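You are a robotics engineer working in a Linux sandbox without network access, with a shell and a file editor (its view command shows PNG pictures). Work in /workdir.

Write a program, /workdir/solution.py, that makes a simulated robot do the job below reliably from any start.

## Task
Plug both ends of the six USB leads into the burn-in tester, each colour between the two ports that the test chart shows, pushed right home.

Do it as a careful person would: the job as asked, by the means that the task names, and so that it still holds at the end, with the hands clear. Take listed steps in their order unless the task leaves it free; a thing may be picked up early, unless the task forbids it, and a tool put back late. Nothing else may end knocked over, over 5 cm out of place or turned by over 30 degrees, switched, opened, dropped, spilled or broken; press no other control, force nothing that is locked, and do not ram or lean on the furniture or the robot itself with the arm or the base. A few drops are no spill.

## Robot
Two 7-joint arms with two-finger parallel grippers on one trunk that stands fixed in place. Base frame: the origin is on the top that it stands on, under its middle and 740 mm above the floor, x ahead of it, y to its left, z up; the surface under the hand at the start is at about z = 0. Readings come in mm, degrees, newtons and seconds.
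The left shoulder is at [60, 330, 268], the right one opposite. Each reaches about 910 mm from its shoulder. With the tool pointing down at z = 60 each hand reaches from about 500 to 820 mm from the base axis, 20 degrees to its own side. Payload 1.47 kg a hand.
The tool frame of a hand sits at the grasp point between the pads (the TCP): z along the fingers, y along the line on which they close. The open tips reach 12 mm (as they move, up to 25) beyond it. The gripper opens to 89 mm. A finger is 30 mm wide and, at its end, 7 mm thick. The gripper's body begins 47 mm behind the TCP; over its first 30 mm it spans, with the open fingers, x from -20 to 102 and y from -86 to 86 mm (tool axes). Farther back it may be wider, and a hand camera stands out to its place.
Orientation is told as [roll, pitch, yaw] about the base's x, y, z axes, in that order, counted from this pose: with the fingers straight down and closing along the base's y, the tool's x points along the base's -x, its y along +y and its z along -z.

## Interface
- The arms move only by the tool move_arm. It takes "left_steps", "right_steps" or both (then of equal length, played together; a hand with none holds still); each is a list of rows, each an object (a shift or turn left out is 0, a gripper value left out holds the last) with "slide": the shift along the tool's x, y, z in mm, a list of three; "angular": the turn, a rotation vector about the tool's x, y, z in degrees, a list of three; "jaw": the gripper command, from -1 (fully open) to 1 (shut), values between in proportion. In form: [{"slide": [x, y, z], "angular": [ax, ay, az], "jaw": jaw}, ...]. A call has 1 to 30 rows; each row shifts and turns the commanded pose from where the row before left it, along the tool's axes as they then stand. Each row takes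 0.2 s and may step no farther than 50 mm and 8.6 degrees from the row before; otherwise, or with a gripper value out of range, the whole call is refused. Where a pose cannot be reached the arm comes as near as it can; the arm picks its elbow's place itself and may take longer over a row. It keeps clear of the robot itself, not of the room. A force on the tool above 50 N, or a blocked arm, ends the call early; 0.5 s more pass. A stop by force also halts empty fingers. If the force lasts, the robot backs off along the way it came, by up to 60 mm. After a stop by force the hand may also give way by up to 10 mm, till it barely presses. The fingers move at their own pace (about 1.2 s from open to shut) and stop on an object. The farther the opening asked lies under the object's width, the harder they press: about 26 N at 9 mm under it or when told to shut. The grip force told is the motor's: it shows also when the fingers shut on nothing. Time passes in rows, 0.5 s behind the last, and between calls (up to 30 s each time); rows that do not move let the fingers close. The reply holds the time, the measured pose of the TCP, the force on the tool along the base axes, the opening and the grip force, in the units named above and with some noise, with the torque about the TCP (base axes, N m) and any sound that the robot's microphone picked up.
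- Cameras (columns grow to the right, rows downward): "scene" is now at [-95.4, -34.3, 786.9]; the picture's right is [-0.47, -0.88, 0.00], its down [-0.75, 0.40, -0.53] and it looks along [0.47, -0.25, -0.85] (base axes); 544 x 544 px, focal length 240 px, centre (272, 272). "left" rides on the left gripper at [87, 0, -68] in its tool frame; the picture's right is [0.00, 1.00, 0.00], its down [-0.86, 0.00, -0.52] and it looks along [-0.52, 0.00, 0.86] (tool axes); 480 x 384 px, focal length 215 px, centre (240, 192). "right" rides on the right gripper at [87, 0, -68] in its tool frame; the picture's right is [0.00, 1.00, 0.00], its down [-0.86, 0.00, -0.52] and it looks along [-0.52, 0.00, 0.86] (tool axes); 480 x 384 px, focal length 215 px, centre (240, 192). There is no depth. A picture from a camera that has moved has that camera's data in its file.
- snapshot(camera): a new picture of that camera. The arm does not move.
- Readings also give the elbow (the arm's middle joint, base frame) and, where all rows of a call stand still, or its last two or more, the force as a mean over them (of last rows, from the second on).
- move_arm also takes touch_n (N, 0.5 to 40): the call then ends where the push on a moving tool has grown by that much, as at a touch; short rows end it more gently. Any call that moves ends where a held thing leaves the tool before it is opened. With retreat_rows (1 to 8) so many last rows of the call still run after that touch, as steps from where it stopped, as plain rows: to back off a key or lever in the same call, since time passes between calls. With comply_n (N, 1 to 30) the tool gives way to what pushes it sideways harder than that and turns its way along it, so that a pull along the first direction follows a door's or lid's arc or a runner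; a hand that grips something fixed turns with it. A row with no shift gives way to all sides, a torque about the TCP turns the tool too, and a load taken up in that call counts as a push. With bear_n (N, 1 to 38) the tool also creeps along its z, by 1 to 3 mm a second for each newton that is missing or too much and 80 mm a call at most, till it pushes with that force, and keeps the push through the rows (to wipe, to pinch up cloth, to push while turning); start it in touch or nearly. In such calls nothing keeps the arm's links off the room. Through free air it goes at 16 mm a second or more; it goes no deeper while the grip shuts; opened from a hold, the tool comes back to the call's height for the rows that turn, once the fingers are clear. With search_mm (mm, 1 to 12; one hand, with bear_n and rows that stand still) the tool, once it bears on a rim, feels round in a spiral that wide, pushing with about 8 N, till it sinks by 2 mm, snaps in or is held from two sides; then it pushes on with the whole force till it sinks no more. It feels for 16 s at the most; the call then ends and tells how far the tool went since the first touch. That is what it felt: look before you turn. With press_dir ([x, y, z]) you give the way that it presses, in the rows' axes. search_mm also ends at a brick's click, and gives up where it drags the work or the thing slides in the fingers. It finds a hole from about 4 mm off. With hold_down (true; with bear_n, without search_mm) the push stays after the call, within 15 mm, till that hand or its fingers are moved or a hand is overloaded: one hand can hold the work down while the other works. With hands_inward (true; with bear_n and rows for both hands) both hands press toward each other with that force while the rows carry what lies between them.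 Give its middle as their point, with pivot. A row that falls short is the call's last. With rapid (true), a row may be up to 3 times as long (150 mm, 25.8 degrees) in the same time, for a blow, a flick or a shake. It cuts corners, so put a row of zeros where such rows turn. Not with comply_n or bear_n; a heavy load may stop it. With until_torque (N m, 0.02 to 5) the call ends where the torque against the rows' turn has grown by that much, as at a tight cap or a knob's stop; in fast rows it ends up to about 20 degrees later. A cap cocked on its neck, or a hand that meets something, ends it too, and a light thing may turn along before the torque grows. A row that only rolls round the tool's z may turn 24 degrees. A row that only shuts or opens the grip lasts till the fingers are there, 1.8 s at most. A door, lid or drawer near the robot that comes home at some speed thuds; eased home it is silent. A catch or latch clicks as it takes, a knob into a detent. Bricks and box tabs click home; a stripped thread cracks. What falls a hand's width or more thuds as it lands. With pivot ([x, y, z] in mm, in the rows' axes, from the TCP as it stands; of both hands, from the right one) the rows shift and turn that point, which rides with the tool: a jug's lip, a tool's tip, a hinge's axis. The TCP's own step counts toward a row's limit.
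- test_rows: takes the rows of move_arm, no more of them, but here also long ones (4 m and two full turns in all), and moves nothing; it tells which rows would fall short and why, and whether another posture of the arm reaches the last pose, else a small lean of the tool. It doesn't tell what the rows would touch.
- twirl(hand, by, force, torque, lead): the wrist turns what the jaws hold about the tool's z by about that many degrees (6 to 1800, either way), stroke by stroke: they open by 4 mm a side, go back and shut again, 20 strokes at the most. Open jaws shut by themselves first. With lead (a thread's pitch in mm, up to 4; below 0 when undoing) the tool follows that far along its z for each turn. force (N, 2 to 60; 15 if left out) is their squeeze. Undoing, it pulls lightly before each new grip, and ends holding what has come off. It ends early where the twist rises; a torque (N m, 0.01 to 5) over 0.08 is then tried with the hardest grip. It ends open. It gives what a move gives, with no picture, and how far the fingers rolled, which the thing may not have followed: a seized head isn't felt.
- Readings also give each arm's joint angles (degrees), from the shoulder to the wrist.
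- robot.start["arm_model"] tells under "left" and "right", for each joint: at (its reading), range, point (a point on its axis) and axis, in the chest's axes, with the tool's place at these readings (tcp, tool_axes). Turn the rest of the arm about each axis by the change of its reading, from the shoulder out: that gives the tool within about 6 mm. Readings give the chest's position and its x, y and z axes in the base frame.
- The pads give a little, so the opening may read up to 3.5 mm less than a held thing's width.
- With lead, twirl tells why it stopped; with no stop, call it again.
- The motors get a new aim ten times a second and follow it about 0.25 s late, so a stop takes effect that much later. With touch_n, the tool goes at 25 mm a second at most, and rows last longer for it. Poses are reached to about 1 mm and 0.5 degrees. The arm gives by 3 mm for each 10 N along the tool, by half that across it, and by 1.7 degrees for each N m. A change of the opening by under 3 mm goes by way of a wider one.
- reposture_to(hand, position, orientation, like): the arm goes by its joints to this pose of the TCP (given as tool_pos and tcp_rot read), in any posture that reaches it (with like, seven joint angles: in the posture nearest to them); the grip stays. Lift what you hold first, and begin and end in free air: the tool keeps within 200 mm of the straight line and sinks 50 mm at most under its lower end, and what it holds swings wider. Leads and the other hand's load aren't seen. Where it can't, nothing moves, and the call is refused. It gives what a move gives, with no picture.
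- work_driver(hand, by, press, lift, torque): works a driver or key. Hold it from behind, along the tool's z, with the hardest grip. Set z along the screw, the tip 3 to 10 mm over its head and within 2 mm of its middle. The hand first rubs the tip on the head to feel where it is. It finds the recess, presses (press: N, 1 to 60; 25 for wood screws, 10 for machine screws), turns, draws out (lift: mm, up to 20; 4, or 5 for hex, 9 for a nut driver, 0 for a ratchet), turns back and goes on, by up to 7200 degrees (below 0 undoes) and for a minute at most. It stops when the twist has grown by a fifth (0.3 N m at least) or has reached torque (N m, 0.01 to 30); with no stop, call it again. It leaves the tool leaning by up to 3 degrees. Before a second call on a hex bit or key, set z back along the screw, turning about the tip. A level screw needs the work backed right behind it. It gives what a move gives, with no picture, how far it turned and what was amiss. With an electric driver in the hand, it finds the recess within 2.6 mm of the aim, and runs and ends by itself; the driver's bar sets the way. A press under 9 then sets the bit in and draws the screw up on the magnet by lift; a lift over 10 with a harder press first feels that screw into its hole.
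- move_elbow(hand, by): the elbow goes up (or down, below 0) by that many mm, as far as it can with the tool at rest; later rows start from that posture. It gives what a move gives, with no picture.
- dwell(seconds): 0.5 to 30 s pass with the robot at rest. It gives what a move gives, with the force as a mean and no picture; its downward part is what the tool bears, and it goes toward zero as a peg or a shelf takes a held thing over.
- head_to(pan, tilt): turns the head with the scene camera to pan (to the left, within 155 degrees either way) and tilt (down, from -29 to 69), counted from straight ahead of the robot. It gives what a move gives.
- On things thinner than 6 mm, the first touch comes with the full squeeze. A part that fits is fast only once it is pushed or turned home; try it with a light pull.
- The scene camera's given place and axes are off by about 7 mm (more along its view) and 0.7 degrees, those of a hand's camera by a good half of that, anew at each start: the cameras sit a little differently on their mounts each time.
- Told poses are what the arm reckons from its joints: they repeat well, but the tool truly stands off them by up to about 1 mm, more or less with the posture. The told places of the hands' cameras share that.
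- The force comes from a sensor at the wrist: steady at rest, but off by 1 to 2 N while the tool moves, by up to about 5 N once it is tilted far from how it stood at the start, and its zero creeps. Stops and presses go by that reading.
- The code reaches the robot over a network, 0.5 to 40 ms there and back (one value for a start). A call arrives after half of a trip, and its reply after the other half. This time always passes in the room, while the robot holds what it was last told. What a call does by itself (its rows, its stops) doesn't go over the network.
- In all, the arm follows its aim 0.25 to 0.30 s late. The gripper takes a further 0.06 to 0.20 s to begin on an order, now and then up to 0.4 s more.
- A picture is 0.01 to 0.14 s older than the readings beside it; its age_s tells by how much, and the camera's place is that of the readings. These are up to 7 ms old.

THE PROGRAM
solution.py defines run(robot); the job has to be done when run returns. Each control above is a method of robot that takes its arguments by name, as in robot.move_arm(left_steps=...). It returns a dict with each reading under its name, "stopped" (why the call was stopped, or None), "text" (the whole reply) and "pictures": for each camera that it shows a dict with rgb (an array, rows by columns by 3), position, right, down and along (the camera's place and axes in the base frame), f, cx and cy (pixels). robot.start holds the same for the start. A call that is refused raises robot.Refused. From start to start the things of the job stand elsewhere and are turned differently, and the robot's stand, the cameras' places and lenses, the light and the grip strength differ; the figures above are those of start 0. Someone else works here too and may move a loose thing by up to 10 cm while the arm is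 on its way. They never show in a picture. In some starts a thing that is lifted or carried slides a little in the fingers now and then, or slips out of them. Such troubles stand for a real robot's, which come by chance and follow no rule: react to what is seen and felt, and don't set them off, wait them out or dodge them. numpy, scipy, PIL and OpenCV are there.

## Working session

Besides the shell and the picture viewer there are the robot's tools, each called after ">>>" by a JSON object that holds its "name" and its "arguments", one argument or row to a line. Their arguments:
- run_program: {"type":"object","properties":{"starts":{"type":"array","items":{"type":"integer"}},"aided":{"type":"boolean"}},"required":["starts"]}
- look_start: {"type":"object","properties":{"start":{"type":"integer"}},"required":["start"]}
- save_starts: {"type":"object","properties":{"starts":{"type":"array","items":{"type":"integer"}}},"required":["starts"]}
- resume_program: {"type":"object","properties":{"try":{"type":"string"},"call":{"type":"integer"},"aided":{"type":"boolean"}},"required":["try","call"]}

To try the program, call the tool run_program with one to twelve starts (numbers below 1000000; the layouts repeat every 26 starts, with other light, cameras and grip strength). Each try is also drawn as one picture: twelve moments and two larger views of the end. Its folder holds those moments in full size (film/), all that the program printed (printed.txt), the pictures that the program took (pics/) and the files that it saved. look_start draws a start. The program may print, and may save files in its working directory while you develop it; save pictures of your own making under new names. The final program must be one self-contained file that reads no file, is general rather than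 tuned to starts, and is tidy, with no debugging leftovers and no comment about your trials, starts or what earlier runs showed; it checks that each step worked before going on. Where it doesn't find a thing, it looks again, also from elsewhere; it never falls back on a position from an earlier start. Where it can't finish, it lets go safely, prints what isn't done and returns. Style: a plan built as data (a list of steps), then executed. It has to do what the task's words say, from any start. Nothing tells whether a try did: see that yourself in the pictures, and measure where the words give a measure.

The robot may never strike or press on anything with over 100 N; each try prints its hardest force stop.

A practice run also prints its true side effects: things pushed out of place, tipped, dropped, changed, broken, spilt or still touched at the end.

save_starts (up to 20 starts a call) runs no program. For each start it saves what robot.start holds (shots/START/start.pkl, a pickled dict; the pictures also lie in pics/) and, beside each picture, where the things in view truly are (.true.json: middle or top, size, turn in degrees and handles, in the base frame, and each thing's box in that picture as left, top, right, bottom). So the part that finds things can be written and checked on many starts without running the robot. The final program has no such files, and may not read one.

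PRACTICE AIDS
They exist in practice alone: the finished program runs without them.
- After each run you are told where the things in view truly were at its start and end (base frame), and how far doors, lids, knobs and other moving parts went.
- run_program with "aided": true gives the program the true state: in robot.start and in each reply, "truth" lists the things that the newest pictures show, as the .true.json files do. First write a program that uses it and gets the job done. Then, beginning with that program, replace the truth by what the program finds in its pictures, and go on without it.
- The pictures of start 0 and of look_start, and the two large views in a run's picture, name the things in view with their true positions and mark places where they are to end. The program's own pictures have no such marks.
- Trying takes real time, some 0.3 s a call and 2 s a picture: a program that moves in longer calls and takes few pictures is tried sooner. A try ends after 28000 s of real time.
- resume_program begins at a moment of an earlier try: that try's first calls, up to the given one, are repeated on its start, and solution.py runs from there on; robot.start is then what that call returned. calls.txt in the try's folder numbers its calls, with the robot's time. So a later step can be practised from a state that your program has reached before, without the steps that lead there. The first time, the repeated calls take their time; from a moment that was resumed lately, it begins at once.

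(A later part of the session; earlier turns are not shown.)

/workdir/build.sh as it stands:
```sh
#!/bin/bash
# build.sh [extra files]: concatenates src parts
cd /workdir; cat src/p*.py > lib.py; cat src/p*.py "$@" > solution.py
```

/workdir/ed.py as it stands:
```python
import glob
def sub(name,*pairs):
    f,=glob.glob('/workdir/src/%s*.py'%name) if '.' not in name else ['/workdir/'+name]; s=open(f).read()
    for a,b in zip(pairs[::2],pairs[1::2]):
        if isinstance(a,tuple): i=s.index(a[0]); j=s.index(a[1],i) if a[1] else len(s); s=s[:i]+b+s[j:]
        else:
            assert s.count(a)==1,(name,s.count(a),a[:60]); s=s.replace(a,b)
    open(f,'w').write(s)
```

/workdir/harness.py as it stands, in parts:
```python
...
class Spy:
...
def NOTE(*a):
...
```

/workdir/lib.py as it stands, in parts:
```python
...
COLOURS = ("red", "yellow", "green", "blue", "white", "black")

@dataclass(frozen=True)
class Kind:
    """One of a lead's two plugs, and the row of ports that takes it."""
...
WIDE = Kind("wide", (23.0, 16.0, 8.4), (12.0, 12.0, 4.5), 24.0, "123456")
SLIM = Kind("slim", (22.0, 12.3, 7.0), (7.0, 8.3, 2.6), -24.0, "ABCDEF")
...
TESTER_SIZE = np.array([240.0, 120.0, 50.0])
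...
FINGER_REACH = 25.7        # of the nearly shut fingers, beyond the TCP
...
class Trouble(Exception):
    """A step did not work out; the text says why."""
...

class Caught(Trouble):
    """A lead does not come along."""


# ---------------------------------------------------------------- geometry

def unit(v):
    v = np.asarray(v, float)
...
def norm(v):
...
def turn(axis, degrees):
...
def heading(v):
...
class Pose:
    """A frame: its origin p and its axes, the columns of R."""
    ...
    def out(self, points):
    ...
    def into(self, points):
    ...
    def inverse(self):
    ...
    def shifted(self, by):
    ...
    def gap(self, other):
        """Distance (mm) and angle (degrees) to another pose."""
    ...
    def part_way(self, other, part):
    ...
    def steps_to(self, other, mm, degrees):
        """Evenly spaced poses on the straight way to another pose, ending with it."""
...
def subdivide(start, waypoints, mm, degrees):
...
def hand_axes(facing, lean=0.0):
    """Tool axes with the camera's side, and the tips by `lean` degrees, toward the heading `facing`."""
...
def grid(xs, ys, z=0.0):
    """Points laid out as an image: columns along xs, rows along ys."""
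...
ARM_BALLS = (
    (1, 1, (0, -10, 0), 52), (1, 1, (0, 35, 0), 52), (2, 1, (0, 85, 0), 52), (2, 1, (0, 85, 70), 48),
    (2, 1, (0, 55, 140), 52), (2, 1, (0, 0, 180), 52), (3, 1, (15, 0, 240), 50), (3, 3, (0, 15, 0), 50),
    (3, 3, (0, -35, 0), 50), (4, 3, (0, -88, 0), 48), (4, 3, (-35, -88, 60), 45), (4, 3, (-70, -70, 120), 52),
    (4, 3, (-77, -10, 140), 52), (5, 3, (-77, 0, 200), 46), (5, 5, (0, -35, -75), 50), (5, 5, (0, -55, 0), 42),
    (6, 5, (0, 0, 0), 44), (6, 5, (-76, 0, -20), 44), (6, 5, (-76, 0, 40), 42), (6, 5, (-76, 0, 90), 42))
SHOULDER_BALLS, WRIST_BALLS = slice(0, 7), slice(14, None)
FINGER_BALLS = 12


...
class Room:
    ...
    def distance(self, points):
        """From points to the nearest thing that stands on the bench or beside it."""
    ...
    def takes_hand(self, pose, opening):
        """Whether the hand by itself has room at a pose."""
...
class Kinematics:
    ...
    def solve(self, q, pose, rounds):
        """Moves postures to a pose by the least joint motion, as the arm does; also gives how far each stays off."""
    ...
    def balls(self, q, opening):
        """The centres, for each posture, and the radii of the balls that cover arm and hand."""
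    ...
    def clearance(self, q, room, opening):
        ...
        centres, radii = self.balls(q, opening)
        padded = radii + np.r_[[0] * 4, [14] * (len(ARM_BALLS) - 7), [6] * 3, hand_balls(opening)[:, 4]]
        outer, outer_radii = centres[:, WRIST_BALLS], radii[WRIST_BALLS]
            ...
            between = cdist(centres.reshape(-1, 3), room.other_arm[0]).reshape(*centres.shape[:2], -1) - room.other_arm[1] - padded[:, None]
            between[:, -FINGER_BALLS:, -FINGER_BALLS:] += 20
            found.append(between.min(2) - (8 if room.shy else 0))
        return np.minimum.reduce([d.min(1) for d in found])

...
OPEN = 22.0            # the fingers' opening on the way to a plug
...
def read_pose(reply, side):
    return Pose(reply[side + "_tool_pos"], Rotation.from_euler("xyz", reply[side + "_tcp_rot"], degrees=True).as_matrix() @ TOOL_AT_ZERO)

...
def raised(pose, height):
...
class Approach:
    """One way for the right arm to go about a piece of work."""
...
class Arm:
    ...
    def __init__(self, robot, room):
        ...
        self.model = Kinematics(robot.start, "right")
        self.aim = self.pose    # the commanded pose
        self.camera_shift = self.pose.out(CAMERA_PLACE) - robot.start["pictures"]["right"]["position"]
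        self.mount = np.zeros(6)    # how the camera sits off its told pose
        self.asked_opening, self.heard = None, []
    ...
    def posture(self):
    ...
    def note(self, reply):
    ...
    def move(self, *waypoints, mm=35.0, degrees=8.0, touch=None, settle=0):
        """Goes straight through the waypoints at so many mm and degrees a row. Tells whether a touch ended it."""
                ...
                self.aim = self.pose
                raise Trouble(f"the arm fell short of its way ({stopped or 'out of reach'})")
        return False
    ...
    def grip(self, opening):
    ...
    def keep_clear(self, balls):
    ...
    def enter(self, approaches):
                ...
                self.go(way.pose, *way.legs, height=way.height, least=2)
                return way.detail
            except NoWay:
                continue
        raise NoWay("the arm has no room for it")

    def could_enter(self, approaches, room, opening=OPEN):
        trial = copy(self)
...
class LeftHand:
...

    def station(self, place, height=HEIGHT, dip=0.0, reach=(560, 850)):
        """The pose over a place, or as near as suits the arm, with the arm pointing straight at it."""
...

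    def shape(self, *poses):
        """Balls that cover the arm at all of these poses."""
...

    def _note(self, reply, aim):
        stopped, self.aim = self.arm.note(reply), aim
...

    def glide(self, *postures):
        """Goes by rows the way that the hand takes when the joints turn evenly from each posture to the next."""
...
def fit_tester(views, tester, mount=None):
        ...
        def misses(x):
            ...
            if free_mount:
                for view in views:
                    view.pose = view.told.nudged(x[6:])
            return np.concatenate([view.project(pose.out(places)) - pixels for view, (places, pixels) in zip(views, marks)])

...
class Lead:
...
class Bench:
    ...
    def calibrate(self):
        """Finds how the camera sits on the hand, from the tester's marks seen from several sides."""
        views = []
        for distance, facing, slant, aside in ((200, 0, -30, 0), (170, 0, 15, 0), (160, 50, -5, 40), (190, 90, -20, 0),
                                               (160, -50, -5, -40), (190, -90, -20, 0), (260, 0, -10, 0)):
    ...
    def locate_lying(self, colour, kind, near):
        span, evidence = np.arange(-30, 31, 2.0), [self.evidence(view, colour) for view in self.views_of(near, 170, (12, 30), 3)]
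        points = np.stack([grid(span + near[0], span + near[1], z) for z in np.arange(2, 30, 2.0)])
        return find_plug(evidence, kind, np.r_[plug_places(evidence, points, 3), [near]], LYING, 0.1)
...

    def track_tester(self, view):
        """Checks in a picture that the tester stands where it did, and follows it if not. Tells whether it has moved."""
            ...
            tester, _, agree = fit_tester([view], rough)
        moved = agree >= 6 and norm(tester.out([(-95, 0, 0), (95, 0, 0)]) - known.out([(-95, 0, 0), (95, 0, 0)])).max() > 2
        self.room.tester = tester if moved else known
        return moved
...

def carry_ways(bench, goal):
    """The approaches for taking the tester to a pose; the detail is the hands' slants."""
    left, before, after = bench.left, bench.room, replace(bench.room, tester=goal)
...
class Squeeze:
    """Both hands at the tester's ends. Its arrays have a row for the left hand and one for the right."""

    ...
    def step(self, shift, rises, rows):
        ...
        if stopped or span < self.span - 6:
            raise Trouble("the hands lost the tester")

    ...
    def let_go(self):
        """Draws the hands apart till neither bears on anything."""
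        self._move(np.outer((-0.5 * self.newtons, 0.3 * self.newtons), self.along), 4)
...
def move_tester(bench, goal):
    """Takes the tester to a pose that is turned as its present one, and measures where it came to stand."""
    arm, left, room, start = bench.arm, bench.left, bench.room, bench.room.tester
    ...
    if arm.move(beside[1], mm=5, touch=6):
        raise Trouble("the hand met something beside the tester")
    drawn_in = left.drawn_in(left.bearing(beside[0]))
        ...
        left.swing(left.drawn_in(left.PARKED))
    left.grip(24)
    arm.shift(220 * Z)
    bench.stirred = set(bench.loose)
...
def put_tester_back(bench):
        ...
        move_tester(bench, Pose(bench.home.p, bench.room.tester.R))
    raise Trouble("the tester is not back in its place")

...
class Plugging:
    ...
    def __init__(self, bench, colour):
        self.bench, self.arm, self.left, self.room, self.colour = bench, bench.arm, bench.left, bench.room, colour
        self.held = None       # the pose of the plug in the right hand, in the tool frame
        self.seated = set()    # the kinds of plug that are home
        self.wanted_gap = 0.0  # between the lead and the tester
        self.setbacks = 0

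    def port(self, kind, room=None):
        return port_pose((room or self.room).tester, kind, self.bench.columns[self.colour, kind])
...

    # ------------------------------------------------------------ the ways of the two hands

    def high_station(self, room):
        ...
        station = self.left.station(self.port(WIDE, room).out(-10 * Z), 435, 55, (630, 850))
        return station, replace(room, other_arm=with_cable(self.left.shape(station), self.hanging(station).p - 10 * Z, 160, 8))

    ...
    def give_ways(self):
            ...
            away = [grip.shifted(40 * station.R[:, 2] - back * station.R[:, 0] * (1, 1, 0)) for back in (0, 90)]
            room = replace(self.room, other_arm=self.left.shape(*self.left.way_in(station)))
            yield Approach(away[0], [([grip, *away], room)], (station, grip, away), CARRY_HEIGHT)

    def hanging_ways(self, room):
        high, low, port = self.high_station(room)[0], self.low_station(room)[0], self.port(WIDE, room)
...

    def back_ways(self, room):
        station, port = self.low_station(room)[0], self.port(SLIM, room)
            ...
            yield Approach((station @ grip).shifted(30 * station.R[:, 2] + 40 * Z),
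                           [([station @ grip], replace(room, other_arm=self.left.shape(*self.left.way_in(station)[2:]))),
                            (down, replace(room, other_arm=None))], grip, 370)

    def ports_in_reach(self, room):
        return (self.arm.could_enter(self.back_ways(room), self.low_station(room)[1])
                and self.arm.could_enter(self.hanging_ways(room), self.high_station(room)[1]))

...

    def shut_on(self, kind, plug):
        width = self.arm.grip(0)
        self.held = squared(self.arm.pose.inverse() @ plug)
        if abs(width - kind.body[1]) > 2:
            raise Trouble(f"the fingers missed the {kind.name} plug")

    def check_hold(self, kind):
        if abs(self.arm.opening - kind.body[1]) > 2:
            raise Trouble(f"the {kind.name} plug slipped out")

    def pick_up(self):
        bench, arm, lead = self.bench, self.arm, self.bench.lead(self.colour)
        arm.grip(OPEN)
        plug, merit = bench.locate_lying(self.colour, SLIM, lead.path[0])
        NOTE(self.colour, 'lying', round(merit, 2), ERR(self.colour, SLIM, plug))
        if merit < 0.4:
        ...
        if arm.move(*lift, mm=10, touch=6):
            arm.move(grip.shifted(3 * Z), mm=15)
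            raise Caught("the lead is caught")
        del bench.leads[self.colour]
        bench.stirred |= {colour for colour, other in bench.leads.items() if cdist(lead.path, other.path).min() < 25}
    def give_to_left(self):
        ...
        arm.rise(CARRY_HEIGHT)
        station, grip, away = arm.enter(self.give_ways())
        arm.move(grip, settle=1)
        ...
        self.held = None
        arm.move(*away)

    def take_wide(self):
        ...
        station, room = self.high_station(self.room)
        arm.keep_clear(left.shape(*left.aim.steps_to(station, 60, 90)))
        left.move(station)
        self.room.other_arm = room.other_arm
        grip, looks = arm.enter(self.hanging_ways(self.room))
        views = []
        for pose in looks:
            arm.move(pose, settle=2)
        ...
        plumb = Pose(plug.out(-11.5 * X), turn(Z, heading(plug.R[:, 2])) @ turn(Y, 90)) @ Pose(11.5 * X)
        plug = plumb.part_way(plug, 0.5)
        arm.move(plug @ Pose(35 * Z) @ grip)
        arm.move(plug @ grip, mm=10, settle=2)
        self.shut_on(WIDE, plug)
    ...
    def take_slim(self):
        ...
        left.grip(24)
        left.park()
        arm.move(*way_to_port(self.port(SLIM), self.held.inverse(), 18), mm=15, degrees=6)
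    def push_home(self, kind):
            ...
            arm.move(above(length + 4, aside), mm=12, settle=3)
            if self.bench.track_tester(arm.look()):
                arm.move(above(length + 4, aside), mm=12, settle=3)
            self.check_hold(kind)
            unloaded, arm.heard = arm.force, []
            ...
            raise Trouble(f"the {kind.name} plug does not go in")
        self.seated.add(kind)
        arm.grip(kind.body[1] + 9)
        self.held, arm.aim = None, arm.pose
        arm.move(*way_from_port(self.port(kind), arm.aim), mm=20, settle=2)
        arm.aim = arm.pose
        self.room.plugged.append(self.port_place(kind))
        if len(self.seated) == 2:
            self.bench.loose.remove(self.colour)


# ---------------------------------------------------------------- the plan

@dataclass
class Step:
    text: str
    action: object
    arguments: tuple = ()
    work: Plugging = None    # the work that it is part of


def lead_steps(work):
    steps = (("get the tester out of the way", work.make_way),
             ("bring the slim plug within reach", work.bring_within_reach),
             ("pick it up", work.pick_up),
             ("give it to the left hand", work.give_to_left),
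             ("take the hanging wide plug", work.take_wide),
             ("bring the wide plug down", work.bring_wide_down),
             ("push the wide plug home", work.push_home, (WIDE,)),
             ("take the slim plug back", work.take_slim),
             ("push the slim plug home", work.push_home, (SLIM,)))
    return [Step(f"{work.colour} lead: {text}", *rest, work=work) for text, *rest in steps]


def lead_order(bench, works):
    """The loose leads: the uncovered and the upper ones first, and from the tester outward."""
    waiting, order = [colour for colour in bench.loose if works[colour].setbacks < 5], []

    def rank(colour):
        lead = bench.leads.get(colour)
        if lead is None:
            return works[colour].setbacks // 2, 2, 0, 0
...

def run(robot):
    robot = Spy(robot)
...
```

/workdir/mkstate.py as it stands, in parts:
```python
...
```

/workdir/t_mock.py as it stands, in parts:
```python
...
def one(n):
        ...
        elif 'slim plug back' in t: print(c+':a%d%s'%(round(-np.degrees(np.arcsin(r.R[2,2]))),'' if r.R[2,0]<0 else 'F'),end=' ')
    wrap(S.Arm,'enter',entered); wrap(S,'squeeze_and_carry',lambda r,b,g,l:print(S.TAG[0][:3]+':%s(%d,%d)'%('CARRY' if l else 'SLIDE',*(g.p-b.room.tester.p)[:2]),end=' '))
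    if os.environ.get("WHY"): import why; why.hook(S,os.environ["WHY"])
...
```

View /workdir/tmp/a.png

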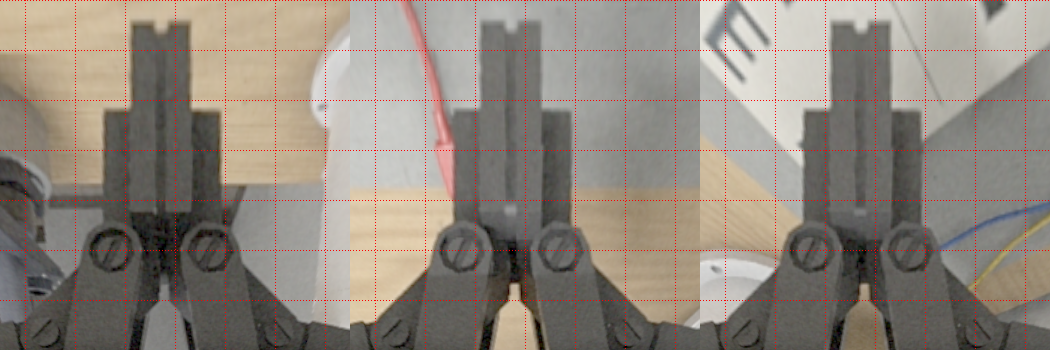

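```bash
cd /workdir && cat > src/p8a_tester.py <<'E'
# ---------------------------------------------------------------- moving the tester
# It is too wide for a gripper, so the two shut hands squeeze its ends between them. To get it off a lead, the trailing
# hand raises its end a little while the other end slides. Pairs of values are for the left hand and the right one.

def raised_ends(bench, goal):
    start = bench.room.tester
    on_leads = any(lead.gap_to(start.part_way(goal, part)) < 5 for lead in bench.leads.values() for part in (0, 0.5, 1))
    return (start.into(goal.p)[0] * np.array([1, -1]) > 10) & on_leads


def end_grips(tester, ends, slants, gap):
    """The hands' poses beside the tester: high at an end that is to be raised, else low."""
    (left_tilt, right_tilt, lean), half = slants, TESTER_SIZE[0] / 2 + gap
    depths = np.where(ends, 14, (34, 36 + lean / 4))
    rib = 5 * (right_tilt < 17 and not ends[1])
    left = tester @ Pose((-half, 0, -depths[0]), turn(Y, -left_tilt) @ hand_axes(90)) @ Pose((0, -6, -FINGER_REACH))
    right = tester @ Pose((half + rib, 0, -depths[1]), turn(Y, right_tilt) @ hand_axes(90, lean)) @ Pose((0, 6, -FINGER_REACH))
    return left @ LeftHand.GRIP.inverse(), right


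def slide_ways(bench, goal):
    """The approaches for taking the tester to a pose; the detail is the hands' slants."""
    left, before, ends = bench.left, bench.room, raised_ends(bench, goal)
    for right_tilt, left_tilt, lean in product((20, 4), (27, 42), (-15, 0, -30)):
        slants = left_tilt, right_tilt, lean
        lefts, rights = zip(*(end_grips(tester, ends, slants, 14) for tester in (before.tester, goal)))
        bent = min(np.degrees(left.posture(pose)[3]) for pose in lefts) > 62
        if bent and all(replace(before, tester=None).takes_hand(pose @ left.GRIP, 0) for pose in lefts):
            yield Approach(rights[0].shifted(220 * Z), [
                ([rights[0]], before),
                ([rights[0]], replace(before, other_arm=left.shape(*left.way_down(lefts[0])))),
                ([rights[1]], replace(before, tester=None)),
                ([rights[1]], replace(before, tester=goal, other_arm=left.shape(*left.way_down(lefts[1])))),
                ([rights[1].shifted(220 * Z)], replace(before, tester=goal))], slants)


class Squeeze:
    """Both hands at the tester's ends."""

    def __init__(self, bench, ends):
        self.arm, self.left, self.ends, self.newtons = bench.arm, bench.left, ends, 30 if ends.any() else 20
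        self.start, self.unloaded = self.places, np.array([self.left.force, self.arm.force])
        self.along, self.span = bench.room.tester.R[:, 0], None

    @property
    def places(self):
        return np.array([self.arm.reply[side + "_tool_pos"] for side in ("left", "right")])

    @property
    def forces(self):
        return np.array([self.left.force, self.arm.force]) - self.unloaded

    def _move(self, rows, **options):
        steps = {side + "_steps": [{"slide": (row[i] @ read_pose(self.arm.reply, side).R).tolist()} for row in rows]
                 for i, side in enumerate(("left", "right"))}
        return self.arm.note(self.arm.robot.move_arm(**steps, **options))

    def _bear(self, rows):
        stopped = self._move(rows, bear_n=self.newtons, hands_inward=True)
        span = (self.places[1] - self.places[0]) @ self.along
        self.span = self.span or span
        NOTE(' ', (self.places - self.start)[:, 2].round(), -self.forces[:, 2].round(), (self.forces @ self.along).round(), '%.1f' % (span - self.span), stopped or '')
        if stopped or span < self.span - 8:
            raise Trouble("the hands lost the tester")

    def level(self):
        """Moves each hand up or down so that it neither lifts the tester nor leans on it."""
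        self._bear([np.outer(np.clip(self.forces[:, 2], -10, 10) * (0.2, 0.1), Z)] * 4)

    def take_hold(self):
        self._bear([np.outer((self.newtons / 40, 0), Z)] * 12)    # the left hand sags as it pushes
        self.level()

    def slide(self, shift):
        reach = self.places[0] - self.left.model.base
        sag = 0.0013 * self.newtons * (norm(reach + shift) - norm(reach))
        rise = [np.outer(self.ends * (28, 22), Z) / 6] * 6 if self.ends.any() else []
        eased = np.diff(-np.cos(np.linspace(0, np.pi, 18))) / 2
        self._bear(rise + [part * np.array([shift + sag * Z, shift]) for part in eased] + [-row for row in rise])
        self.level()

    def let_go(self):
        """Draws the hands apart till neither bears on anything."""
        self._move([self.newtons / 4 * np.array([-0.5 * self.along - 0.2 * Z, 0.3 * self.along])] * 4)
        for _ in range(4):
            pressing = np.abs(self.forces @ self.along).max() > 3
            self._move([np.outer((-3, 3), self.along)] * 2)
            if not pressing:
                break
        self.arm.aim, self.left.aim = self.arm.pose, self.left.pose


def slide_tester(bench, goal, ends):
    """With the hands at the tester's ends: takes it to the goal and lets go."""
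    squeeze, start = Squeeze(bench, ends), bench.room.tester
    shift = (goal.p - start.p) * (1, 1, 0)
    stages = 1 + int(norm(shift) / 140)
    try:
        squeeze.take_hold()
        for stage in range(stages):
            squeeze.slide(shift * (stage + 1) / stages - (squeeze.places - squeeze.start).mean(0) * (1, 1, 0))
    finally:
        bench.room.tester = start.shifted((squeeze.places - squeeze.start).mean(0) * (1, 1, 0))
        squeeze.let_go()


def move_tester(bench, goal):
    """Takes the tester to a pose that is turned as its present one, and measures where it came to stand."""
    arm, left, start, ends = bench.arm, bench.left, bench.room.tester, raised_ends(bench, goal)
    arm.grip(0)
    slants = arm.enter(slide_ways(bench, goal))
    beside, touching = (end_grips(start, ends, slants, gap) for gap in (14, 4))
    arm.move(beside[1].shifted(45 * Z))
    if arm.move(beside[1], mm=5, touch=6):
        raise Trouble("the hand met something beside the tester")
    bench.home, bench.stirred = bench.home or start, set(bench.loose)
    NOTE('slide', (goal.p - start.p).round(), ends, slants)
    try:
        left.come_down(beside[0])
        left.move_with_right(touching[0], [touching[1]] * 2, 5)
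        slide_tester(bench, goal, ends)
    finally:
        left.park()
    arm.shift(220 * Z)
    bench.check_tester()
    NOTE('slid', goal.into(bench.room.tester.p), round(goal.gap(bench.room.tester)[1]))


def put_tester_back(bench):
    for _ in range(3):
        if bench.home is None or bench.home.gap(bench.room.tester)[0] < 20:
            return
        move_tester(bench, Pose(bench.home.p, bench.room.tester.R))
    raise Trouble("the tester is not back in its place")


E
cat > /tmp/e.py <<'E'
from ed import sub
sub('p3',
('    def shape(self, *poses):','    def _note('),'''    def shape(self, first, *onward):
        """Balls that cover the arm on its way through some poses."""
        postures = [self.posture(first)[None]]
        for pose in subdivide(first, onward, 60, 20):
            postures.append(self.model.solve(postures[-1], pose @ self.GRIP, 4)[0])
        centres, radii = self.model.balls(np.concatenate(postures), 12.0)
        radii[:len(ARM_BALLS)] += 10
        kept = np.unique(np.round(centres / radii[:, None] * 2).reshape(-1, 3), axis=0, return_index=True)[1]
        return centres.reshape(-1, 3)[kept], np.tile(radii, len(postures))[kept]

''',
('    def glide(',None),'''    def arc(self, *postures):
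        """The poses that the hand passes when the joints turn evenly from each posture to the next."""
        line = np.concatenate([np.linspace(a, b, 5)[1:] for a, b in zip(postures, postures[1:])])
        return [self.model.pose(q) @ self.GRIP.inverse() for q in line]

    def get_ready(self):
        self.grip(24)
        self.move(Pose((420, 120, 440), self.aim.R), mm=44)
        self.move(*self.arc(np.radians(self.arm.reply["left_joint angles"]), self.posture(self.drawn_in(self.PARKED))), mm=44)
        self.swing(self.drawn_in(self.PARKED))

    def way_in(self, pose):
        """The poses by which it comes to a station, and leaves it."""
        return [self.drawn_in(self.bearing(pose) + 25), self.drawn_in(self.bearing(pose)), pose @ Pose((9, -40, 0)), pose]

    def way_down(self, pose):
        """The poses by which it comes down to the bench, and leaves it."""
        drawn_in = self.drawn_in(self.bearing(pose))
        upright = Pose(drawn_in.p - 130 * Z, pose.R)
        first, last = self.posture(drawn_in), self.posture(upright)
        return [drawn_in, *self.arc(first, np.r_[last[:6], first[6]], last), pose.shifted(220 * Z), pose.shifted(45 * Z), pose]

    def come(self, pose):
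        _, drawn_in, before, _ = self.way_in(pose)
        self.arm.room.other_arm = self.shape(pose)
        self.swing(drawn_in)
        self.move(before, mm=44)
        self.move(pose @ Pose(8 * X), pose @ Pose(8 * X), pose, mm=15)

    def come_down(self, pose):
        drawn_in, *way, _ = self.way_down(pose)
        self.grip(0)
        self.swing(drawn_in)
        self.move(*way, mm=40)
        self.move(pose, mm=10)

    def park(self):
        """Lets go and gets out of the way."""
        parked = self.drawn_in(self.PARKED)
        if self.aim.R[2, 1] < -0.3:
            self.move(*self.way_down(self.aim)[::-1], mm=40)
        self.grip(24)
        if self.aim.gap(self.drawn_in(self.bearing(self.aim)))[0] > 20:
            _, drawn_in, before, _ = self.way_in(self.aim)
            self.move(self.aim @ Pose(6 * X), before, before, drawn_in, mm=44)
        if self.aim.gap(parked)[0] > 20:
            self.swing(parked)
        self.arm.room.other_arm = None


''')
sub('p2',"padded = radii + np.r_[[0] * 4,","padded = radii + np.r_[[0] * 4,",
"            between[:, -FINGER_BALLS:, -FINGER_BALLS:] += 20\n","            between[:, :4] -= 14\n            between[:, -FINGER_BALLS:] += 20 * (room.other_arm[1] <= FINGER_BALL_RADIUS)\n",
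"FINGER_BALLS = 12\n","FINGER_BALLS, FINGER_BALL_RADIUS = 12, 8\n")
sub('p8c','carry_ways','slide_ways',"160, 8))","160, 9))","        left.grip(24)\n        left.park()","        left.park()","self.left.way_in(station)[2:]","self.left.way_in(station)")
sub('t_mock.py',"'squeeze_and_carry'","'slide_tester'","'CARRY' if l else","'TILT' if l.any() else")
E
python /tmp/e.py; cat src/p6b_plugs.py
```

```text
# ---------------------------------------------------------------- seeing a plug
# A plug's pose has its origin where the shell leaves the body, x toward the tip and y across the width.

def box_edges(size, middle, skip_rear=False):
    """Points along a box's edges, with the normals of the two faces that meet there."""
    rows, half = [], np.array(size) / 2
    for along, (a, b) in zip((X, Y, Z), ((Y, Z), (X, Z), (X, Y))):
        count = max(1, round(size @ along / 3))
        for first, second in ((s * a, t * b) for s in (-1, 1) for t in (-1, 1)):
            if not (skip_rear and first[0] < 0):
                rows += [(middle * X + half * (first + second + k * along), first, second) for k in (np.arange(count) * 2 + 1) / count - 1]
    return np.float32(rows).transpose(1, 0, 2)


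class PlugShape:
    def __init__(self, kind):
        length = kind.body[0]
        body, shell = box_edges(np.array(kind.body) - 2, -length / 2), box_edges(kind.shell, kind.shell[0] / 2, True)
        self.kind, self.on_body = kind, np.r_[np.ones(body.shape[1]), np.zeros(shell.shape[1])].astype(np.float32)
        self.points, self.first, self.second = np.concatenate([body, shell], 1)
        self.tail = np.float32([(-length - d, 0, 0) for d in (2.5, 5, 7.5, 10)])
        self.radii = np.float32(np.r_[self.on_body, np.repeat([3.0, 2.8, 2.6, 2.4], 2)])    # of the edges and the tail
        self.girth = len(self.points) / 2 + 8
        self.core = np.float32([(-length * a, kind.body[1] * b, 0) for a in (0.15, 0.38, 0.62, 0.85) for b in (-0.3, 0, 0.3)])


SHAPES = {kind: PlugShape(kind) for kind in (WIDE, SLIM)}


class Evidence:
    """A picture prepared for judging poses of a plug of one colour."""

    def __init__(self, view, like, contrast=0.35):
        self.view, self.like, self.contrast = view, like, contrast    # the contrast that makes half an edge
        image = np.dstack([np.log(view.rgb + 12), like]).astype(np.float32)
        self.images = {reach: cv2.GaussianBlur(image, (0, 0), 0.6 * reach) for reach in (3.0, 1.7, 1.0)}

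    def score(self, shape, places, axes, reach):
        """For each pose, how well its edges and its colour agree with the picture, about 0 to 1."""
        view = self.view
        axes, places = (view.pose.R.T @ axes).astype(np.float32), view.pose.into(places).astype(np.float32)
        eye = -np.einsum("ni,nij->nj", places, axes)

        def project(points):
            local = axes @ points.T + places[..., None]
            return (local[:, 0] + 1j * local[:, 1]) * (np.float32(view.f) / local[:, 2]) + np.complex64(complex(*view.centre))

        def read(image, pixels):
            return cv2.remap(image, np.ascontiguousarray(pixels, np.complex64).view(np.float32).reshape(*pixels.shape, 2), None, cv2.INTER_LINEAR)

        a, b = ((eye @ n.T - (shape.points * n).sum(1)) / norm(eye)[:, None] for n in (shape.first, shape.second))
        pixels, tail = project(shape.points), project(shape.tail)
        run = project(shape.points + np.cross(shape.first, shape.second)) - pixels
        scale, across = np.float32(view.f) / places[:, 2:], 1j * np.exp(1j * np.angle(tail[:, :1] - tail[:, -1:]))
        sides = np.tile(np.hstack([across, -across]), len(shape.tail))
        outline, length, on_body = (np.hstack([part, np.ones(sides.shape, np.float32)])
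                                    for part in (a * b < 0, np.minimum(np.abs(run) / scale, 1), shape.on_body + 0 * a))
        crease = np.hstack([ramp(np.minimum(a, b), 0.12, 0.35), np.zeros(sides.shape, np.float32)])
        outward = np.hstack([1j * np.sign(a) * run / (np.abs(run) + 1e-6), sides])
        pixels = np.hstack([pixels, tail.repeat(2, 1)]) + outward * outline * scale * shape.radii
        step = read(self.images[reach], pixels - reach * outward) - read(self.images[reach], pixels + reach * outward)
        contrast = np.sqrt(np.einsum("nki,nki->nk", step[..., :3], step[..., :3]))
        edge = contrast / (contrast + self.contrast)
        agreement = outline * (edge - 0.3 + on_body * (0.5 * step[..., 3] - 0.1)) + 0.5 * crease * (edge - 0.25)
        core = project(shape.core)
        filled = 0.4 + (np.sqrt(read(self.like, core)) - 0.4) * read(view.free, core)
        return ((0.15 * outline + (agreement - 0.15 * outline) * read(view.free, pixels)) * length).sum(1) / shape.girth + 0.25 * filled.mean(1)


def plug_places(evidence, points, count):
    """Those of a block of points (planes, rows, columns) that the pictures show inside a plug-sized spot."""
    answers, flat = [], points.reshape(-1, *points.shape[2:])
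    for item in evidence:
        scale = item.view.f / norm(points.mean((0, 1, 2)) - item.view.pose.p)
        spot = cv2.GaussianBlur(item.like, (0, 0), 4.5 * scale) - 0.6 * cv2.GaussianBlur(item.like, (0, 0), 14 * scale)
        answers.append(np.where(item.view.shows(flat), item.view.sample(flat, spot), 0.15).reshape(points.shape[:3]))
    answer = 0.3 * np.min(answers, 0) + 0.7 * np.mean(answers, 0)
    peaks = (answer == ndimage.maximum_filter(answer, 7)) & (answer > max(0.16, 0.6 * answer.max()))
    return points[peaks][np.argsort(-answer[peaks])][:count]


def lowest_point(kind, places, axes):
    """The height of the lowest corner for poses of a plug."""
    rise = axes[..., 2, :]
    return places[..., 2] + np.minimum(-rise[..., 0] * kind.body[0] - np.abs(rise) @ kind.body, rise[..., 0] * kind.shell[0] - np.abs(rise) @ kind.shell) / 2


def climb(merit, kind, places, axes, stages, freedom=np.ones(6)):
    """Improves poses by ever finer random trials; a stage is (poses kept, rounds, mm, pixels). Gives the best and its merit."""
    random, middle, trials = np.random.default_rng(0), kind.body[0] * 0.4, 48
    centres, merits = places - axes[..., 0] * middle, merit(places, axes, stages[0][3])
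    shares = np.log(9.5 / np.arange(1, 10))
    for keep, rounds, mm, reach in stages:
        chosen, merits = [], merits.copy()
        while len(chosen) < keep and merits.max() > -9:
            chosen.append(np.argmax(merits))
            merits[(np.abs(np.einsum("nij,ij->nj", axes, axes[chosen[-1]])).min(1) > np.cos(mm / 5)) & (axes[..., 0] @ axes[chosen[-1], :, 0] > 0)
                   & (norm(centres - centres[chosen[-1]]) < 2 * mm)] = -10
        centres, axes = centres[chosen], axes[chosen]
        spread = np.tile(np.diag(mm * freedom * (1, 1, 1, 0.1, 0.07, 0.07) + 1e-6) ** 2, (len(chosen), 1, 1))
        for _ in range(rounds):
            moves = random.normal(size=(len(chosen), trials, 6)) @ np.linalg.cholesky(spread).transpose(0, 2, 1)
            turned = (axes[:, None] @ Rotation.from_rotvec(moves[..., 3:].reshape(-1, 3)).as_matrix().reshape(-1, trials, 3, 3)).reshape(-1, 3, 3)
            shifted = (centres[:, None] + moves[..., :3] @ axes.transpose(0, 2, 1)).reshape(-1, 3)
            order = np.argsort(-merit(shifted + turned[..., 0] * middle, turned, reach).reshape(-1, trials))
            best = np.take_along_axis(moves, order[:, :len(shares), None], 1)
            move = shares @ best / shares.sum()
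            spread = 0.6 * spread + 0.4 * np.einsum("k,nki,nkj->nij", shares / shares.sum(), best, best)
            centres, axes = centres + np.einsum("nij,nj->ni", axes, move[:, :3]), axes @ Rotation.from_rotvec(move[:, 3:]).as_matrix()
        merits = merit(centres + axes[..., 0] * middle, axes, reach)
    i = np.argmax(merits)
    return Pose(centres[i] + axes[i, :, 0] * middle, axes[i]), float(merits[i])


def plug_turns(dips, rolls):
    return np.array([turn(Z, yaw) @ turn(Y, dip) @ turn(X, roll) for dip, every in dips for yaw in range(0, 360, every) for roll in rolls])


LYING = plug_turns(((-25, 30), (0, 15), (25, 20), (50, 30), (75, 60)), (-45, 0, 45, 90))


def plug_merit(evidence, kind, flatness):
    """A function that judges poses of a plug by those pictures that show it. `flatness` is the bonus for lying flat."""
    def merit(places, axes, reach):
        low, probes = lowest_point(kind, places, axes) + 1, places[None, ::1 + len(places) // 50]
        showing = [item for item in evidence if item.view.shows(probes).any()] or evidence
        shares = [norm(item.view.pose.p - places[0]) ** -2 for item in showing]
        return np.average([item.score(SHAPES[kind], places, axes, reach) for item in showing], 0, shares) \
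            - 0.03 * np.maximum(-low - 1, 0) - 0.03 * ramp(low, 1, 5) - flatness * np.tanh(4 * norm(axes[:, :2, 2]))
    return merit


def find_plug(evidence, kind, spots, turns, flatness):
    """A plug with the middle of its body near one of some spots: its pose, z upward, and its merit."""
    if not len(spots):
        return None, 0.0
    axes = np.tile(turns, (len(spots), 1, 1))
    places = spots.repeat(len(turns), 0) + axes[..., 0] * kind.body[0] / 2
    pose, best = climb(plug_merit(evidence, kind, flatness), kind, places, axes, ((24, 6, 2.5, 3.0), (12, 12, 1.4, 1.7), (6, 18, 0.8, 1.0)))
    return (pose if pose.R[2, 2] > 0 else pose @ Pose(R=turn(X, 180))), best


def find_hanging_plug(evidence, expected):
    """The wide plug that hangs about plumb near an expected pose: its pose and its merit."""
    fits = plug_merit(evidence, WIDE, 0.0)

    def merit(places, axes, reach):
        far = norm(expected.into(places) / (14, 24, 18))
        return fits(places, axes, reach) - 0.1 * ramp(norm(axes[:, :2, 0]), 0.08, 0.4) - 0.08 * ramp(far, 0.6, 2)

    near, span = expected.out(-WIDE.body[0] / 2 * X), np.arange(-60, 61, 2.0)
    spots = plug_places(evidence, np.stack([near + grid(span, span, z) for z in np.arange(-30, 41, 2.0)]), 3) - WIDE.body[0] / 2 * Z
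    places = np.r_[expected.out(list(product(range(-9, 10, 3), range(-21, 22, 3), range(-15, 16, 3)))), spots]
    turns = np.array([turn(Z, twist) @ expected.R for twist in (-50, -25, 0, 25, 50)])
    pose, best = climb(merit, WIDE, places.repeat(len(turns), 0), np.tile(turns, (len(places), 1, 1)), ((40, 6, 1.6, 1.7), (12, 12, 1.2, 1.7), (6, 18, 0.8, 1.0)))
    return (pose if pose.R[:, 2] @ expected.R[:, 2] > 0 else pose @ Pose(R=turn(X, 180))), best
```

```bash
cd /workdir && cat > /tmp/e.py <<'E'
from ed import sub
sub('p1','''class Caught(Trouble):''','''class FellShort(Trouble):
    """The arm came only near to a pose, without touching anything."""


class Caught(Trouble):''')
sub('p3',"pose.shifted(220 * Z), pose.shifted(45 * Z), pose]","raised(pose, 255), raised(pose, 85), pose]",
'''                raise Trouble(f"the arm fell short of its way ({stopped or 'out of reach'})")''',
'''                raise Trouble(f"the arm was stopped ({stopped})") if stopped else FellShort("the arm fell short of its way")''',
"        self.aim = self.pose    # the commanded pose\n","        self.aim = self.pose    # the commanded pose\n        self.entry = self.pose  # where the last approach began\n",
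"                return way.detail\n","                self.entry = way.pose\n                return way.detail\n",
"    def could_enter(",'''    def back_out(self):
        """Opens the fingers and draws them off whatever they are at."""
        self.grip(max(self.opening, OPEN + 3))
        self.aim = self.pose
        self.move(self.entry if self.aim.gap(self.entry)[0] < 90 else (self.aim @ Pose(-30 * Z)).shifted(30 * Z), mm=15)

    def could_enter(''',
'''    def station(self, place''','''    @property
    def holds(self):
        return abs(self.opening - SLIM.body[2]) < 2

    def station(self, place''')
sub('p7',
'''            except NoWay:
                choices = [choice for choice in choices if norm(choice[0].p - chosen[0].p) > 25]''','''            except (NoWay, FellShort):
                choices = [choice for choice in choices if norm(choice[0].p - chosen[0].p) > 25]''',
'''        for view in views:
            view.bench = bench_pixels(view, self.room)
        self.leads,''','''        self.track_tester(min(views, key=lambda view: norm(view.pose.p - self.room.tester.p)), 8)
        for view in views:
            view.bench = bench_pixels(view, self.room)
        self.leads,''',
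"        points = np.stack([grid(span + near[0]","        self.track_tester(evidence[-1].view, 8)\n        points = np.stack([grid(span + near[0]",
"def track_tester(self, view):","def track_tester(self, view, tolerance):",".max() > 2\n",".max() > tolerance\n")
sub('p8c',
"        self.held = None       # the pose of the plug in the right hand, in the tool frame\n",
"        self.gripped = None    # the kind of plug that the right hand has shut on\n        self.held = None       # that plug's pose in the tool frame\n        self.handover = None   # how the left hand got the lead\n",
"    def port(self, kind, room=None):",'''    @property
    def in_right_hand(self):
        return self.gripped is not None and abs(self.arm.opening - self.gripped.body[1]) < 2

    def port(self, kind, room=None):''',
("    def hanging_ways(","    def back_ways("),'''    def wide_way(self, room, plug, angle, asides):
        """The approach for taking the hanging plug to its port, after looks from so far to its sides."""
        high, low, port, grip = self.high_station(room)[0], self.low_station(room)[0], self.port(WIDE, room), rear_grip(angle, 2.5)
        looks = [plug @ Pose((0, y, 35)) @ grip for y in (*asides, 0)]
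        down = [*way_to_port(port, grip, 40), port @ grip, *way_from_port(port, port @ grip)]
        return Approach(looks[0], [([*looks, plug @ grip], replace(room, other_arm=self.left.shape(high))),
                                   (down, replace(room, other_arm=self.left.shape(low)))], (plug, grip, looks), 200)

    def looking_ways(self, room):
        for angle, aside in product((30, 24, 18), (65, 45)):
            yield self.wide_way(room, self.hanging(self.high_station(room)[0]), angle, (aside, -aside))

    def taking_ways(self, plug):
        for twist, angle in product((0, 180, 8, -8, 172, -172), (30, 24, 38, 18)):
            yield self.wide_way(self.room, plug @ Pose(R=turn(X, twist)), angle, ())

''',
"self.arm.could_enter(self.hanging_ways(room)","self.arm.could_enter(self.looking_ways(room)",
"    def ports_in_reach(",'''    def unplug_ways(self, kind):
        port, room = self.port(kind), replace(self.room, plugged=[place for place in self.room.plugged if place != self.port_place(kind)])
        for angle in (30, 20, 10, 0):
            grip = port @ rear_grip(angle, 4)
            way = [*way_from_port(port, grip)[::-1], grip]
            yield Approach(way[0], [([*way, grip.shifted(250 * Z)], room)], way)

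    def laying_ways(self):
        """The approaches for laying the lead out on a free lane of the mat, with the slim plug toward the robot."""
        trail, others = (1 if self.gripped is SLIM else -1) * X, self.bench.other_discs(self.colour)[:, :3]
        lanes = self.bench.mat + grid(np.arange(-100, 101, 10), np.arange(-230, 231, 20)) * (trail + Y)
        tools = [Pose(R=hand_axes(facing, lean)) for lean in (0, -20) for facing in (0, 180)]
        for lane in sorted(lanes, key=lambda lane: -min(self.room.distance(lane).min() - 30, cdist(lane, others).min(), 50))[:8]:
            for tool in tools:
                plug = tool @ self.held
                if plug.R[:, 0] @ trail < 0.3:
                    lowest = min(lowest_point(self.gripped, plug.p, plug.R), tool.out([LOW_CORNER, LOW_CORNER * (-1, 1, 1)])[:, 2].min())
                    way = [tool.shifted(lane[0] + along * trail + (up - lowest) * Z) for along, up in ((170, 310), (170, 220), (60, 140), (0, 4))]
                    yield Approach(way[0], [([*way, way[-1].shifted(90 * Z)], self.room)], way, CARRY_HEIGHT)

    def ports_in_reach(''',
("    def shut_on(","    def pick_up("),'''    def shut_on(self, kind, plug):
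        self.arm.grip(0)
        self.gripped, self.held = kind, squared(self.arm.pose.inverse() @ plug)
        if not self.in_right_hand:
            raise Trouble(f"the fingers missed the {kind.name} plug")

    def check_hold(self):
        if not self.in_right_hand:
            raise Trouble(f"the {self.gripped.name} plug slipped out")

    def release(self, opening):
        self.arm.grip(opening)
        self.gripped = None

''',
'''            arm.move(grip.shifted(3 * Z), mm=15)
''','''            arm.move(grip.shifted(3 * Z), mm=15)
            self.release(OPEN)
''',
("        station, grip, away = arm.enter(self.give_ways())","        arm.move(*away)"),'''        station, grip, away = self.handover = arm.enter(self.give_ways())
        arm.move(grip, settle=1)
        self.check_hold()
        left.come(station)
        left.grip(0)
        if not left.holds:
            raise Trouble("the left hand missed the slim plug")
        self.release(28)
''',
"        grip, looks = arm.enter(self.hanging_ways(self.room))\n        views = []\n        for pose in looks:","        views = []\n        for pose in arm.enter(self.looking_ways(self.room))[2]:",
("        plug = plumb.part_way(plug, 0.5)","        arm.move(plug @ grip, mm=10"),'''        bench.track_tester(views[-1], 8)
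        plug, grip, _ = arm.enter(self.taking_ways(plumb.part_way(plug, 0.5)))
        NOTE(self.colour, 'take', round(wrap(heading(plug.R[:, 2]) - heading(plumb.R[:, 2]))), round(np.degrees(np.arcsin(grip.R[0, 0]))))
''',
"track_tester(arm.look())","track_tester(arm.look(), 2)","self.check_hold(kind)","self.check_hold()",
("        self.seated.add(kind)",None),'''        self.seated.add(kind)
        self.room.plugged.append(self.port_place(kind))
        if len(self.seated) == 2:
            self.bench.loose.remove(self.colour)
        self.release(kind.body[1] + 9)
        arm.aim = arm.pose
        arm.move(*way_from_port(self.port(kind), arm.aim), mm=20, settle=2)
        arm.aim = arm.pose

    # ------------------------------------------------------------ the steps after a mishap

    def back_out(self):
        self.gripped = None
        self.arm.back_out()

    def take_back(self):
        """Undoes the handover."""
        arm, left, (station, grip, away) = self.arm, self.left, self.handover
        arm.keep_clear(left.shape(left.aim, station))
        left.move(station)
        self.room.other_arm = left.shape(station)
        arm.go(away[1], ([away[0], grip], replace(self.room, other_arm=left.shape(*left.way_in(station)))), height=370)
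        arm.move(away[0], grip, mm=15, settle=2)
        self.shut_on(SLIM, station)

    def unplug(self, kind):
        arm = self.arm
        arm.grip(kind.body[1] + 9)
        if arm.move(*arm.enter(self.unplug_ways(kind)), mm=10, touch=6):
            raise Trouble("the hand met something on its way to the plug")
        self.shut_on(kind, self.port(kind))
        arm.shift(22 * Z, mm=2)
        self.seated.remove(kind)
        self.room.plugged.remove(self.port_place(kind))
        if arm.shift(230 * Z, mm=10, touch=7):
            self.release(OPEN)
            raise Trouble("the lead is caught among the others")

    def lay_down(self):
        arm = self.arm
        arm.rise(CARRY_HEIGHT)
        *way, last = arm.enter(self.laying_ways())
        arm.move(*way, last.shifted(25 * Z), mm=15)
        arm.move(last, mm=5, touch=4)
        self.release(OPEN + 6)
        arm.shift(90 * Z, mm=20)


''',
"left.shape(*left.aim.steps_to(station, 60, 90))","left.shape(left.aim, station)")
sub('p9',("def lead_steps(","def lead_order("),'''def steps_of(work, *steps):
    return [Step(f"{work.colour} lead: {text}", *rest, work=work) for text, *rest in steps]


def survey_steps(bench):
    return [Step("move the left arm aside", bench.left.get_ready),
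            Step("find the tester", bench.find_tester),
            Step("measure the tester", bench.calibrate),
            Step("read the chart", bench.read_chart),
            Step("find the leads", bench.survey_leads)]


def fetch_steps(work):
    return steps_of(work, ("get the tester out of the way", work.make_way),
                    ("bring the slim plug within reach", work.bring_within_reach),
                    ("pick it up", work.pick_up),
                    ("give it to the left hand", work.give_to_left))


def wide_steps(work):
    return steps_of(work, ("take the hanging wide plug", work.take_wide),
                    ("bring the wide plug down", work.bring_wide_down),
                    ("push the wide plug home", work.push_home, (WIDE,)))


def slim_steps(work):
    return steps_of(work, ("take the slim plug back", work.take_slim),
                    ("push the slim plug home", work.push_home, (SLIM,)))


def recovery_steps(work):
    """After a mishap: the steps that finish a lead which the left hand still holds, or else get it back on the bench."""
    left, steps = work.left, []
    if left.holds or work.seated or not work.in_right_hand:
        steps += steps_of(work, ("draw the right hand off", work.back_out))
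    if left.holds and work.setbacks % 3:
        return steps + ([] if work.seated else wide_steps(work)) + slim_steps(work)
    if left.holds and not work.seated:
        steps += steps_of(work, ("take it from the left hand", work.take_back))
    steps += steps_of(work, ("move the left arm aside", left.park))
    if len(work.seated) == 1:
        steps += steps_of(work, ("measure the tester", work.bench.check_tester), ("unplug it", work.unplug, tuple(work.seated)))
    if len(work.seated) == 1 or left.holds or work.in_right_hand:
        steps += steps_of(work, ("lay it down", work.lay_down))
    return steps + steps_of(work, ("measure the tester", work.bench.check_tester))


''',"works[colour].setbacks < 5","works[colour].setbacks < MOST_SETBACKS",
"@dataclass\nclass Step:","MOST_SETBACKS = 6    # with one lead\n\n\n@dataclass\nclass Step:",
("def run(robot):",None),'''def check_ports(bench, works):
    """Looks whether the ports that should be filled are so."""
    views = bench.check_tester()
    empty = [tuple(place[:2]) for view in views for place in match_marks(view, bench.room.tester, 2)[0]]
    NOTE('empty', [place for place in empty if abs(place[1]) < 30])
    for work in works.values():
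        missing = {kind for kind in work.seated if empty.count(work.port_place(kind)) > len(views) / 2}
        if missing:
            work.note_unplugged(*missing)
            raise Unplugged(work)


def job_steps(bench, works):
    steps = []
    for colour in lead_order(bench, works):
        steps += fetch_steps(works[colour]) + wide_steps(works[colour]) + slim_steps(works[colour])
    return steps + [Step("put the tester back", put_tester_back, (bench,)), Step("check the ports", check_ports, (bench, works))]


def execute(plan, robot):
    """Does the steps, taking each off the plan. Gives what kept one from being done, or None."""
    while plan:
        TAG[0] = plan[0].text
        try:
            plan[0].action(*plan[0].arguments)
        except (Trouble, robot.Refused) as trouble:
            print(f"{plan[0].text}: {trouble}"[:130], robot.n)
            return trouble
        del plan[0]
    return None


def run(robot):
    robot = Spy(robot)
    bench = Bench(robot)
    works = {colour: Plugging(bench, colour) for colour in COLOURS}
    plan = survey_steps(bench)
    if all(execute(plan, robot) for _ in range(3)):
        print("Not done: no lead is plugged in.")
        return
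    plan = job_steps(bench, works)
    for _ in range(20):
        trouble = execute(plan, robot)
        if trouble is None:
            break
        work = trouble.work if isinstance(trouble, Unplugged) else plan[0].work
        if work:
            work.note_setback(trouble)
        plan = (recovery_steps(work) if work else []) + job_steps(bench, works)
    for colour in bench.loose:
        print(f"Not done: the {colour} lead is not plugged in at both ends.")
    if bench.home and bench.home.gap(bench.room.tester)[0] > 40:
        print("Not done: the tester is not back in its place.")
''')
sub('p1','''

# ---------------------------------------------------------------- geometry''','''

class Unplugged(Trouble):
    """A plug is not in the port into which it was pushed."""

    def __init__(self, work):
        super().__init__(f"a {work.colour} plug is not in its port")
        self.work = work


# ---------------------------------------------------------------- geometry''')
sub('p8c','''        self.seated.remove(kind)
        self.room.plugged.remove(self.port_place(kind))
''','''        self.note_unplugged(kind)
''','''    # ------------------------------------------------------------ the ways of the two hands
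''','''    def note_unplugged(self, *kinds):
        if len(self.seated) == 2:
            self.bench.loose.append(self.colour)
        for kind in kinds:
            self.seated.remove(kind)
            self.room.plugged.remove(self.port_place(kind))

    def note_setback(self, trouble):
        self.setbacks += 1
        self.bench.stirred = set(self.bench.loose)
        if isinstance(trouble, Caught):
            self.wanted_gap = 10.0

    # ------------------------------------------------------------ the ways of the two hands
''',"self.wanted_gap = 0.0  #","self.wanted_gap = -2   #")
E
python /tmp/e.py; ./build.sh harness.py; export OMP_NUM_THREADS=1 OPENBLAS_NUM_THREADS=1; time TB=900 python t_mock.py 0 4 9 8 3 15
```

```text
0 [cpu 55 t 1028 gap 13] blu:a-5 whi:a15 gre:a5 yel:drag(i11,tilt0,0,60) yel:a15 black lead: get the tester out of the way: there is no place for the tester 306
black lead: get the tester out of the way: there is no place for the tester 336
red:TILT(0,0) red:a5 bla:TILT(0,0) bla:a5 put:SLIDE(0,0)
4 [cpu 141 t 1575 gap 13] black lead: get the tester out of the way: there is no place for the tester 60
black lead: get the tester out of the way: there is no place for the tester 96
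whi:TILT(0,0) whi:drag(i35,tilt0,120,20) whi:a15 yel:a5 blu:a5 green lead: bring the slim plug within reach: the arm has no room for it 448
green lead: bring the slim plug within reach: the arm has no room for it 476
red:TILT(0,0) red:drag(i11,tilt0,-80,-60) red:a15 bla:TILT(0,0) bla:a5 green lead: bring the slim plug within reach: the arm has no room for it 808
green lead: bring the slim plug within reach: the arm has no room for it 844
green lead: bring the slim plug within reach: the arm has no room for it 882
green lead: bring the slim plug within reach: the arm has no room for it 920
put:SLIDE(0,0) Not done: the green lead is not plugged in at both ends.
9 [cpu 208 t 1687 gap 13] bla:drag(i5,tilt25,100,-20) bla:a5 whi:a-5 yel:drag(i50,tilt0,100,160) yel:drag(i1,tilt0,20,0) yel:drag(i1,tilt0,-20,0) yel:drag(i1,tilt0,20,0) yel:drag(i1,tilt0,-20,0) yel:drag(i1,tilt0,20,0) yellow lead: bring the slim plug within reach: the slim plug stays out of reach 407
yel:drag(i1,tilt0,-20,0) yel:drag(i1,tilt0,20,0) yel:drag(i1,tilt0,-20,0) yel:drag(i1,tilt0,20,0) yel:drag(i1,tilt0,-20,0) yel:drag(i1,tilt0,20,0) yellow lead: bring the slim plug within reach: the slim plug stays out of reach 674
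gre:a-5 blu:drag(i5,tilt25,160,0) blu:a5 red lead: get the tester out of the way: there is no place for the tester 863
red lead: get the tester out of the way: there is no place for the tester 893
yel:drag(i1,tilt0,0,-20) yel:a-5 red lead: get the tester out of the way: there is no place for the tester 1020
red lead: get the tester out of the way: there is no place for the tester 1048
red lead: get the tester out of the way: there is no place for the tester 1075
red lead: get the tester out of the way: there is no place for the tester 1102
Not done: the red lead is not plugged in at both ends.
8 [cpu 371 t 2393 gap 13] red:a-15 whi:a-5 yel:drag(i1,tilt0,80,20) yel:drag(i8,tilt0,0,20) yel:drag(i1,tilt0,-80,60) yel:drag(i20,tilt6,-20,20) yel:drag(i0,tilt25,40,0) yel:drag(i14,tilt0,-20,0) yellow lead: bring the slim plug within reach: the slim plug stays out of reach 383
yel:drag(i17,tilt0,-40,-20) yel:drag(i5,tilt25,-20,0) yel:drag(i4,tilt25,20,0) yel:drag(i5,tilt25,-20,0) yel:drag(i4,tilt25,20,0) yel:drag(i5,tilt25,-20,0) yellow lead: bring the slim plug within reach: the slim plug stays out of reach 605
blu:a-15 gre:a-15 bla:TILT(0,0) bla:drag(i14,tilt6,80,0) bla:a-15 yellow lead: bring the slim plug within reach: the arm has no room for it 912
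yel:drag(i4,tilt25,20,0) yel:drag(i5,tilt25,-20,0) yel:drag(i4,tilt25,20,0) yel:drag(i5,tilt25,-20,0) yel:drag(i4,tilt25,20,0) yel:drag(i5,tilt25,-20,0) yellow lead: bring the slim plug within reach: the slim plug stays out of reach 1114
yel:drag(i4,tilt25,20,0) yel:drag(i5,tilt25,-20,0) yel:drag(i4,tilt25,20,0) yel:drag(i5,tilt25,-20,0) yel:drag(i4,tilt25,20,0) yel:drag(i5,tilt25,-20,0) yellow lead: bring the slim plug within reach: the slim plug stays out of reach 1326
yel:drag(i4,tilt25,20,0) yel:drag(i5,tilt25,-20,0) yel:drag(i4,tilt25,20,0) yel:drag(i5,tilt25,-20,0) yel:drag(i4,tilt25,20,0) yel:drag(i5,tilt25,-20,0) yellow lead: bring the slim plug within reach: the slim plug stays out of reach 1537
put:SLIDE(0,0) Not done: the yellow lead is not plugged in at both ends.
3 [cpu 24 t 897 gap 13] whi:a15 blu:a15 gre:a15 yel:a15 bla:a15 red:TILT(0,0) red:a15 put:SLIDE(0,0)
15 [cpu 65 t 1287 gap 13] bla:drag(i23,tilt0,80,-120) bla:a-15 yel:a-5 blu:a-15 gre:a-5 red:TILT(0,0) red:drag(i20,tilt0,120,140) red:a-5 whi:SLIDE(0,0) whi:drag(i0,tilt25,60,60) whi:a15 put:SLIDE(0,0)
real	8m33.375s
user	13m53.368s
sys	0m12.870s
```

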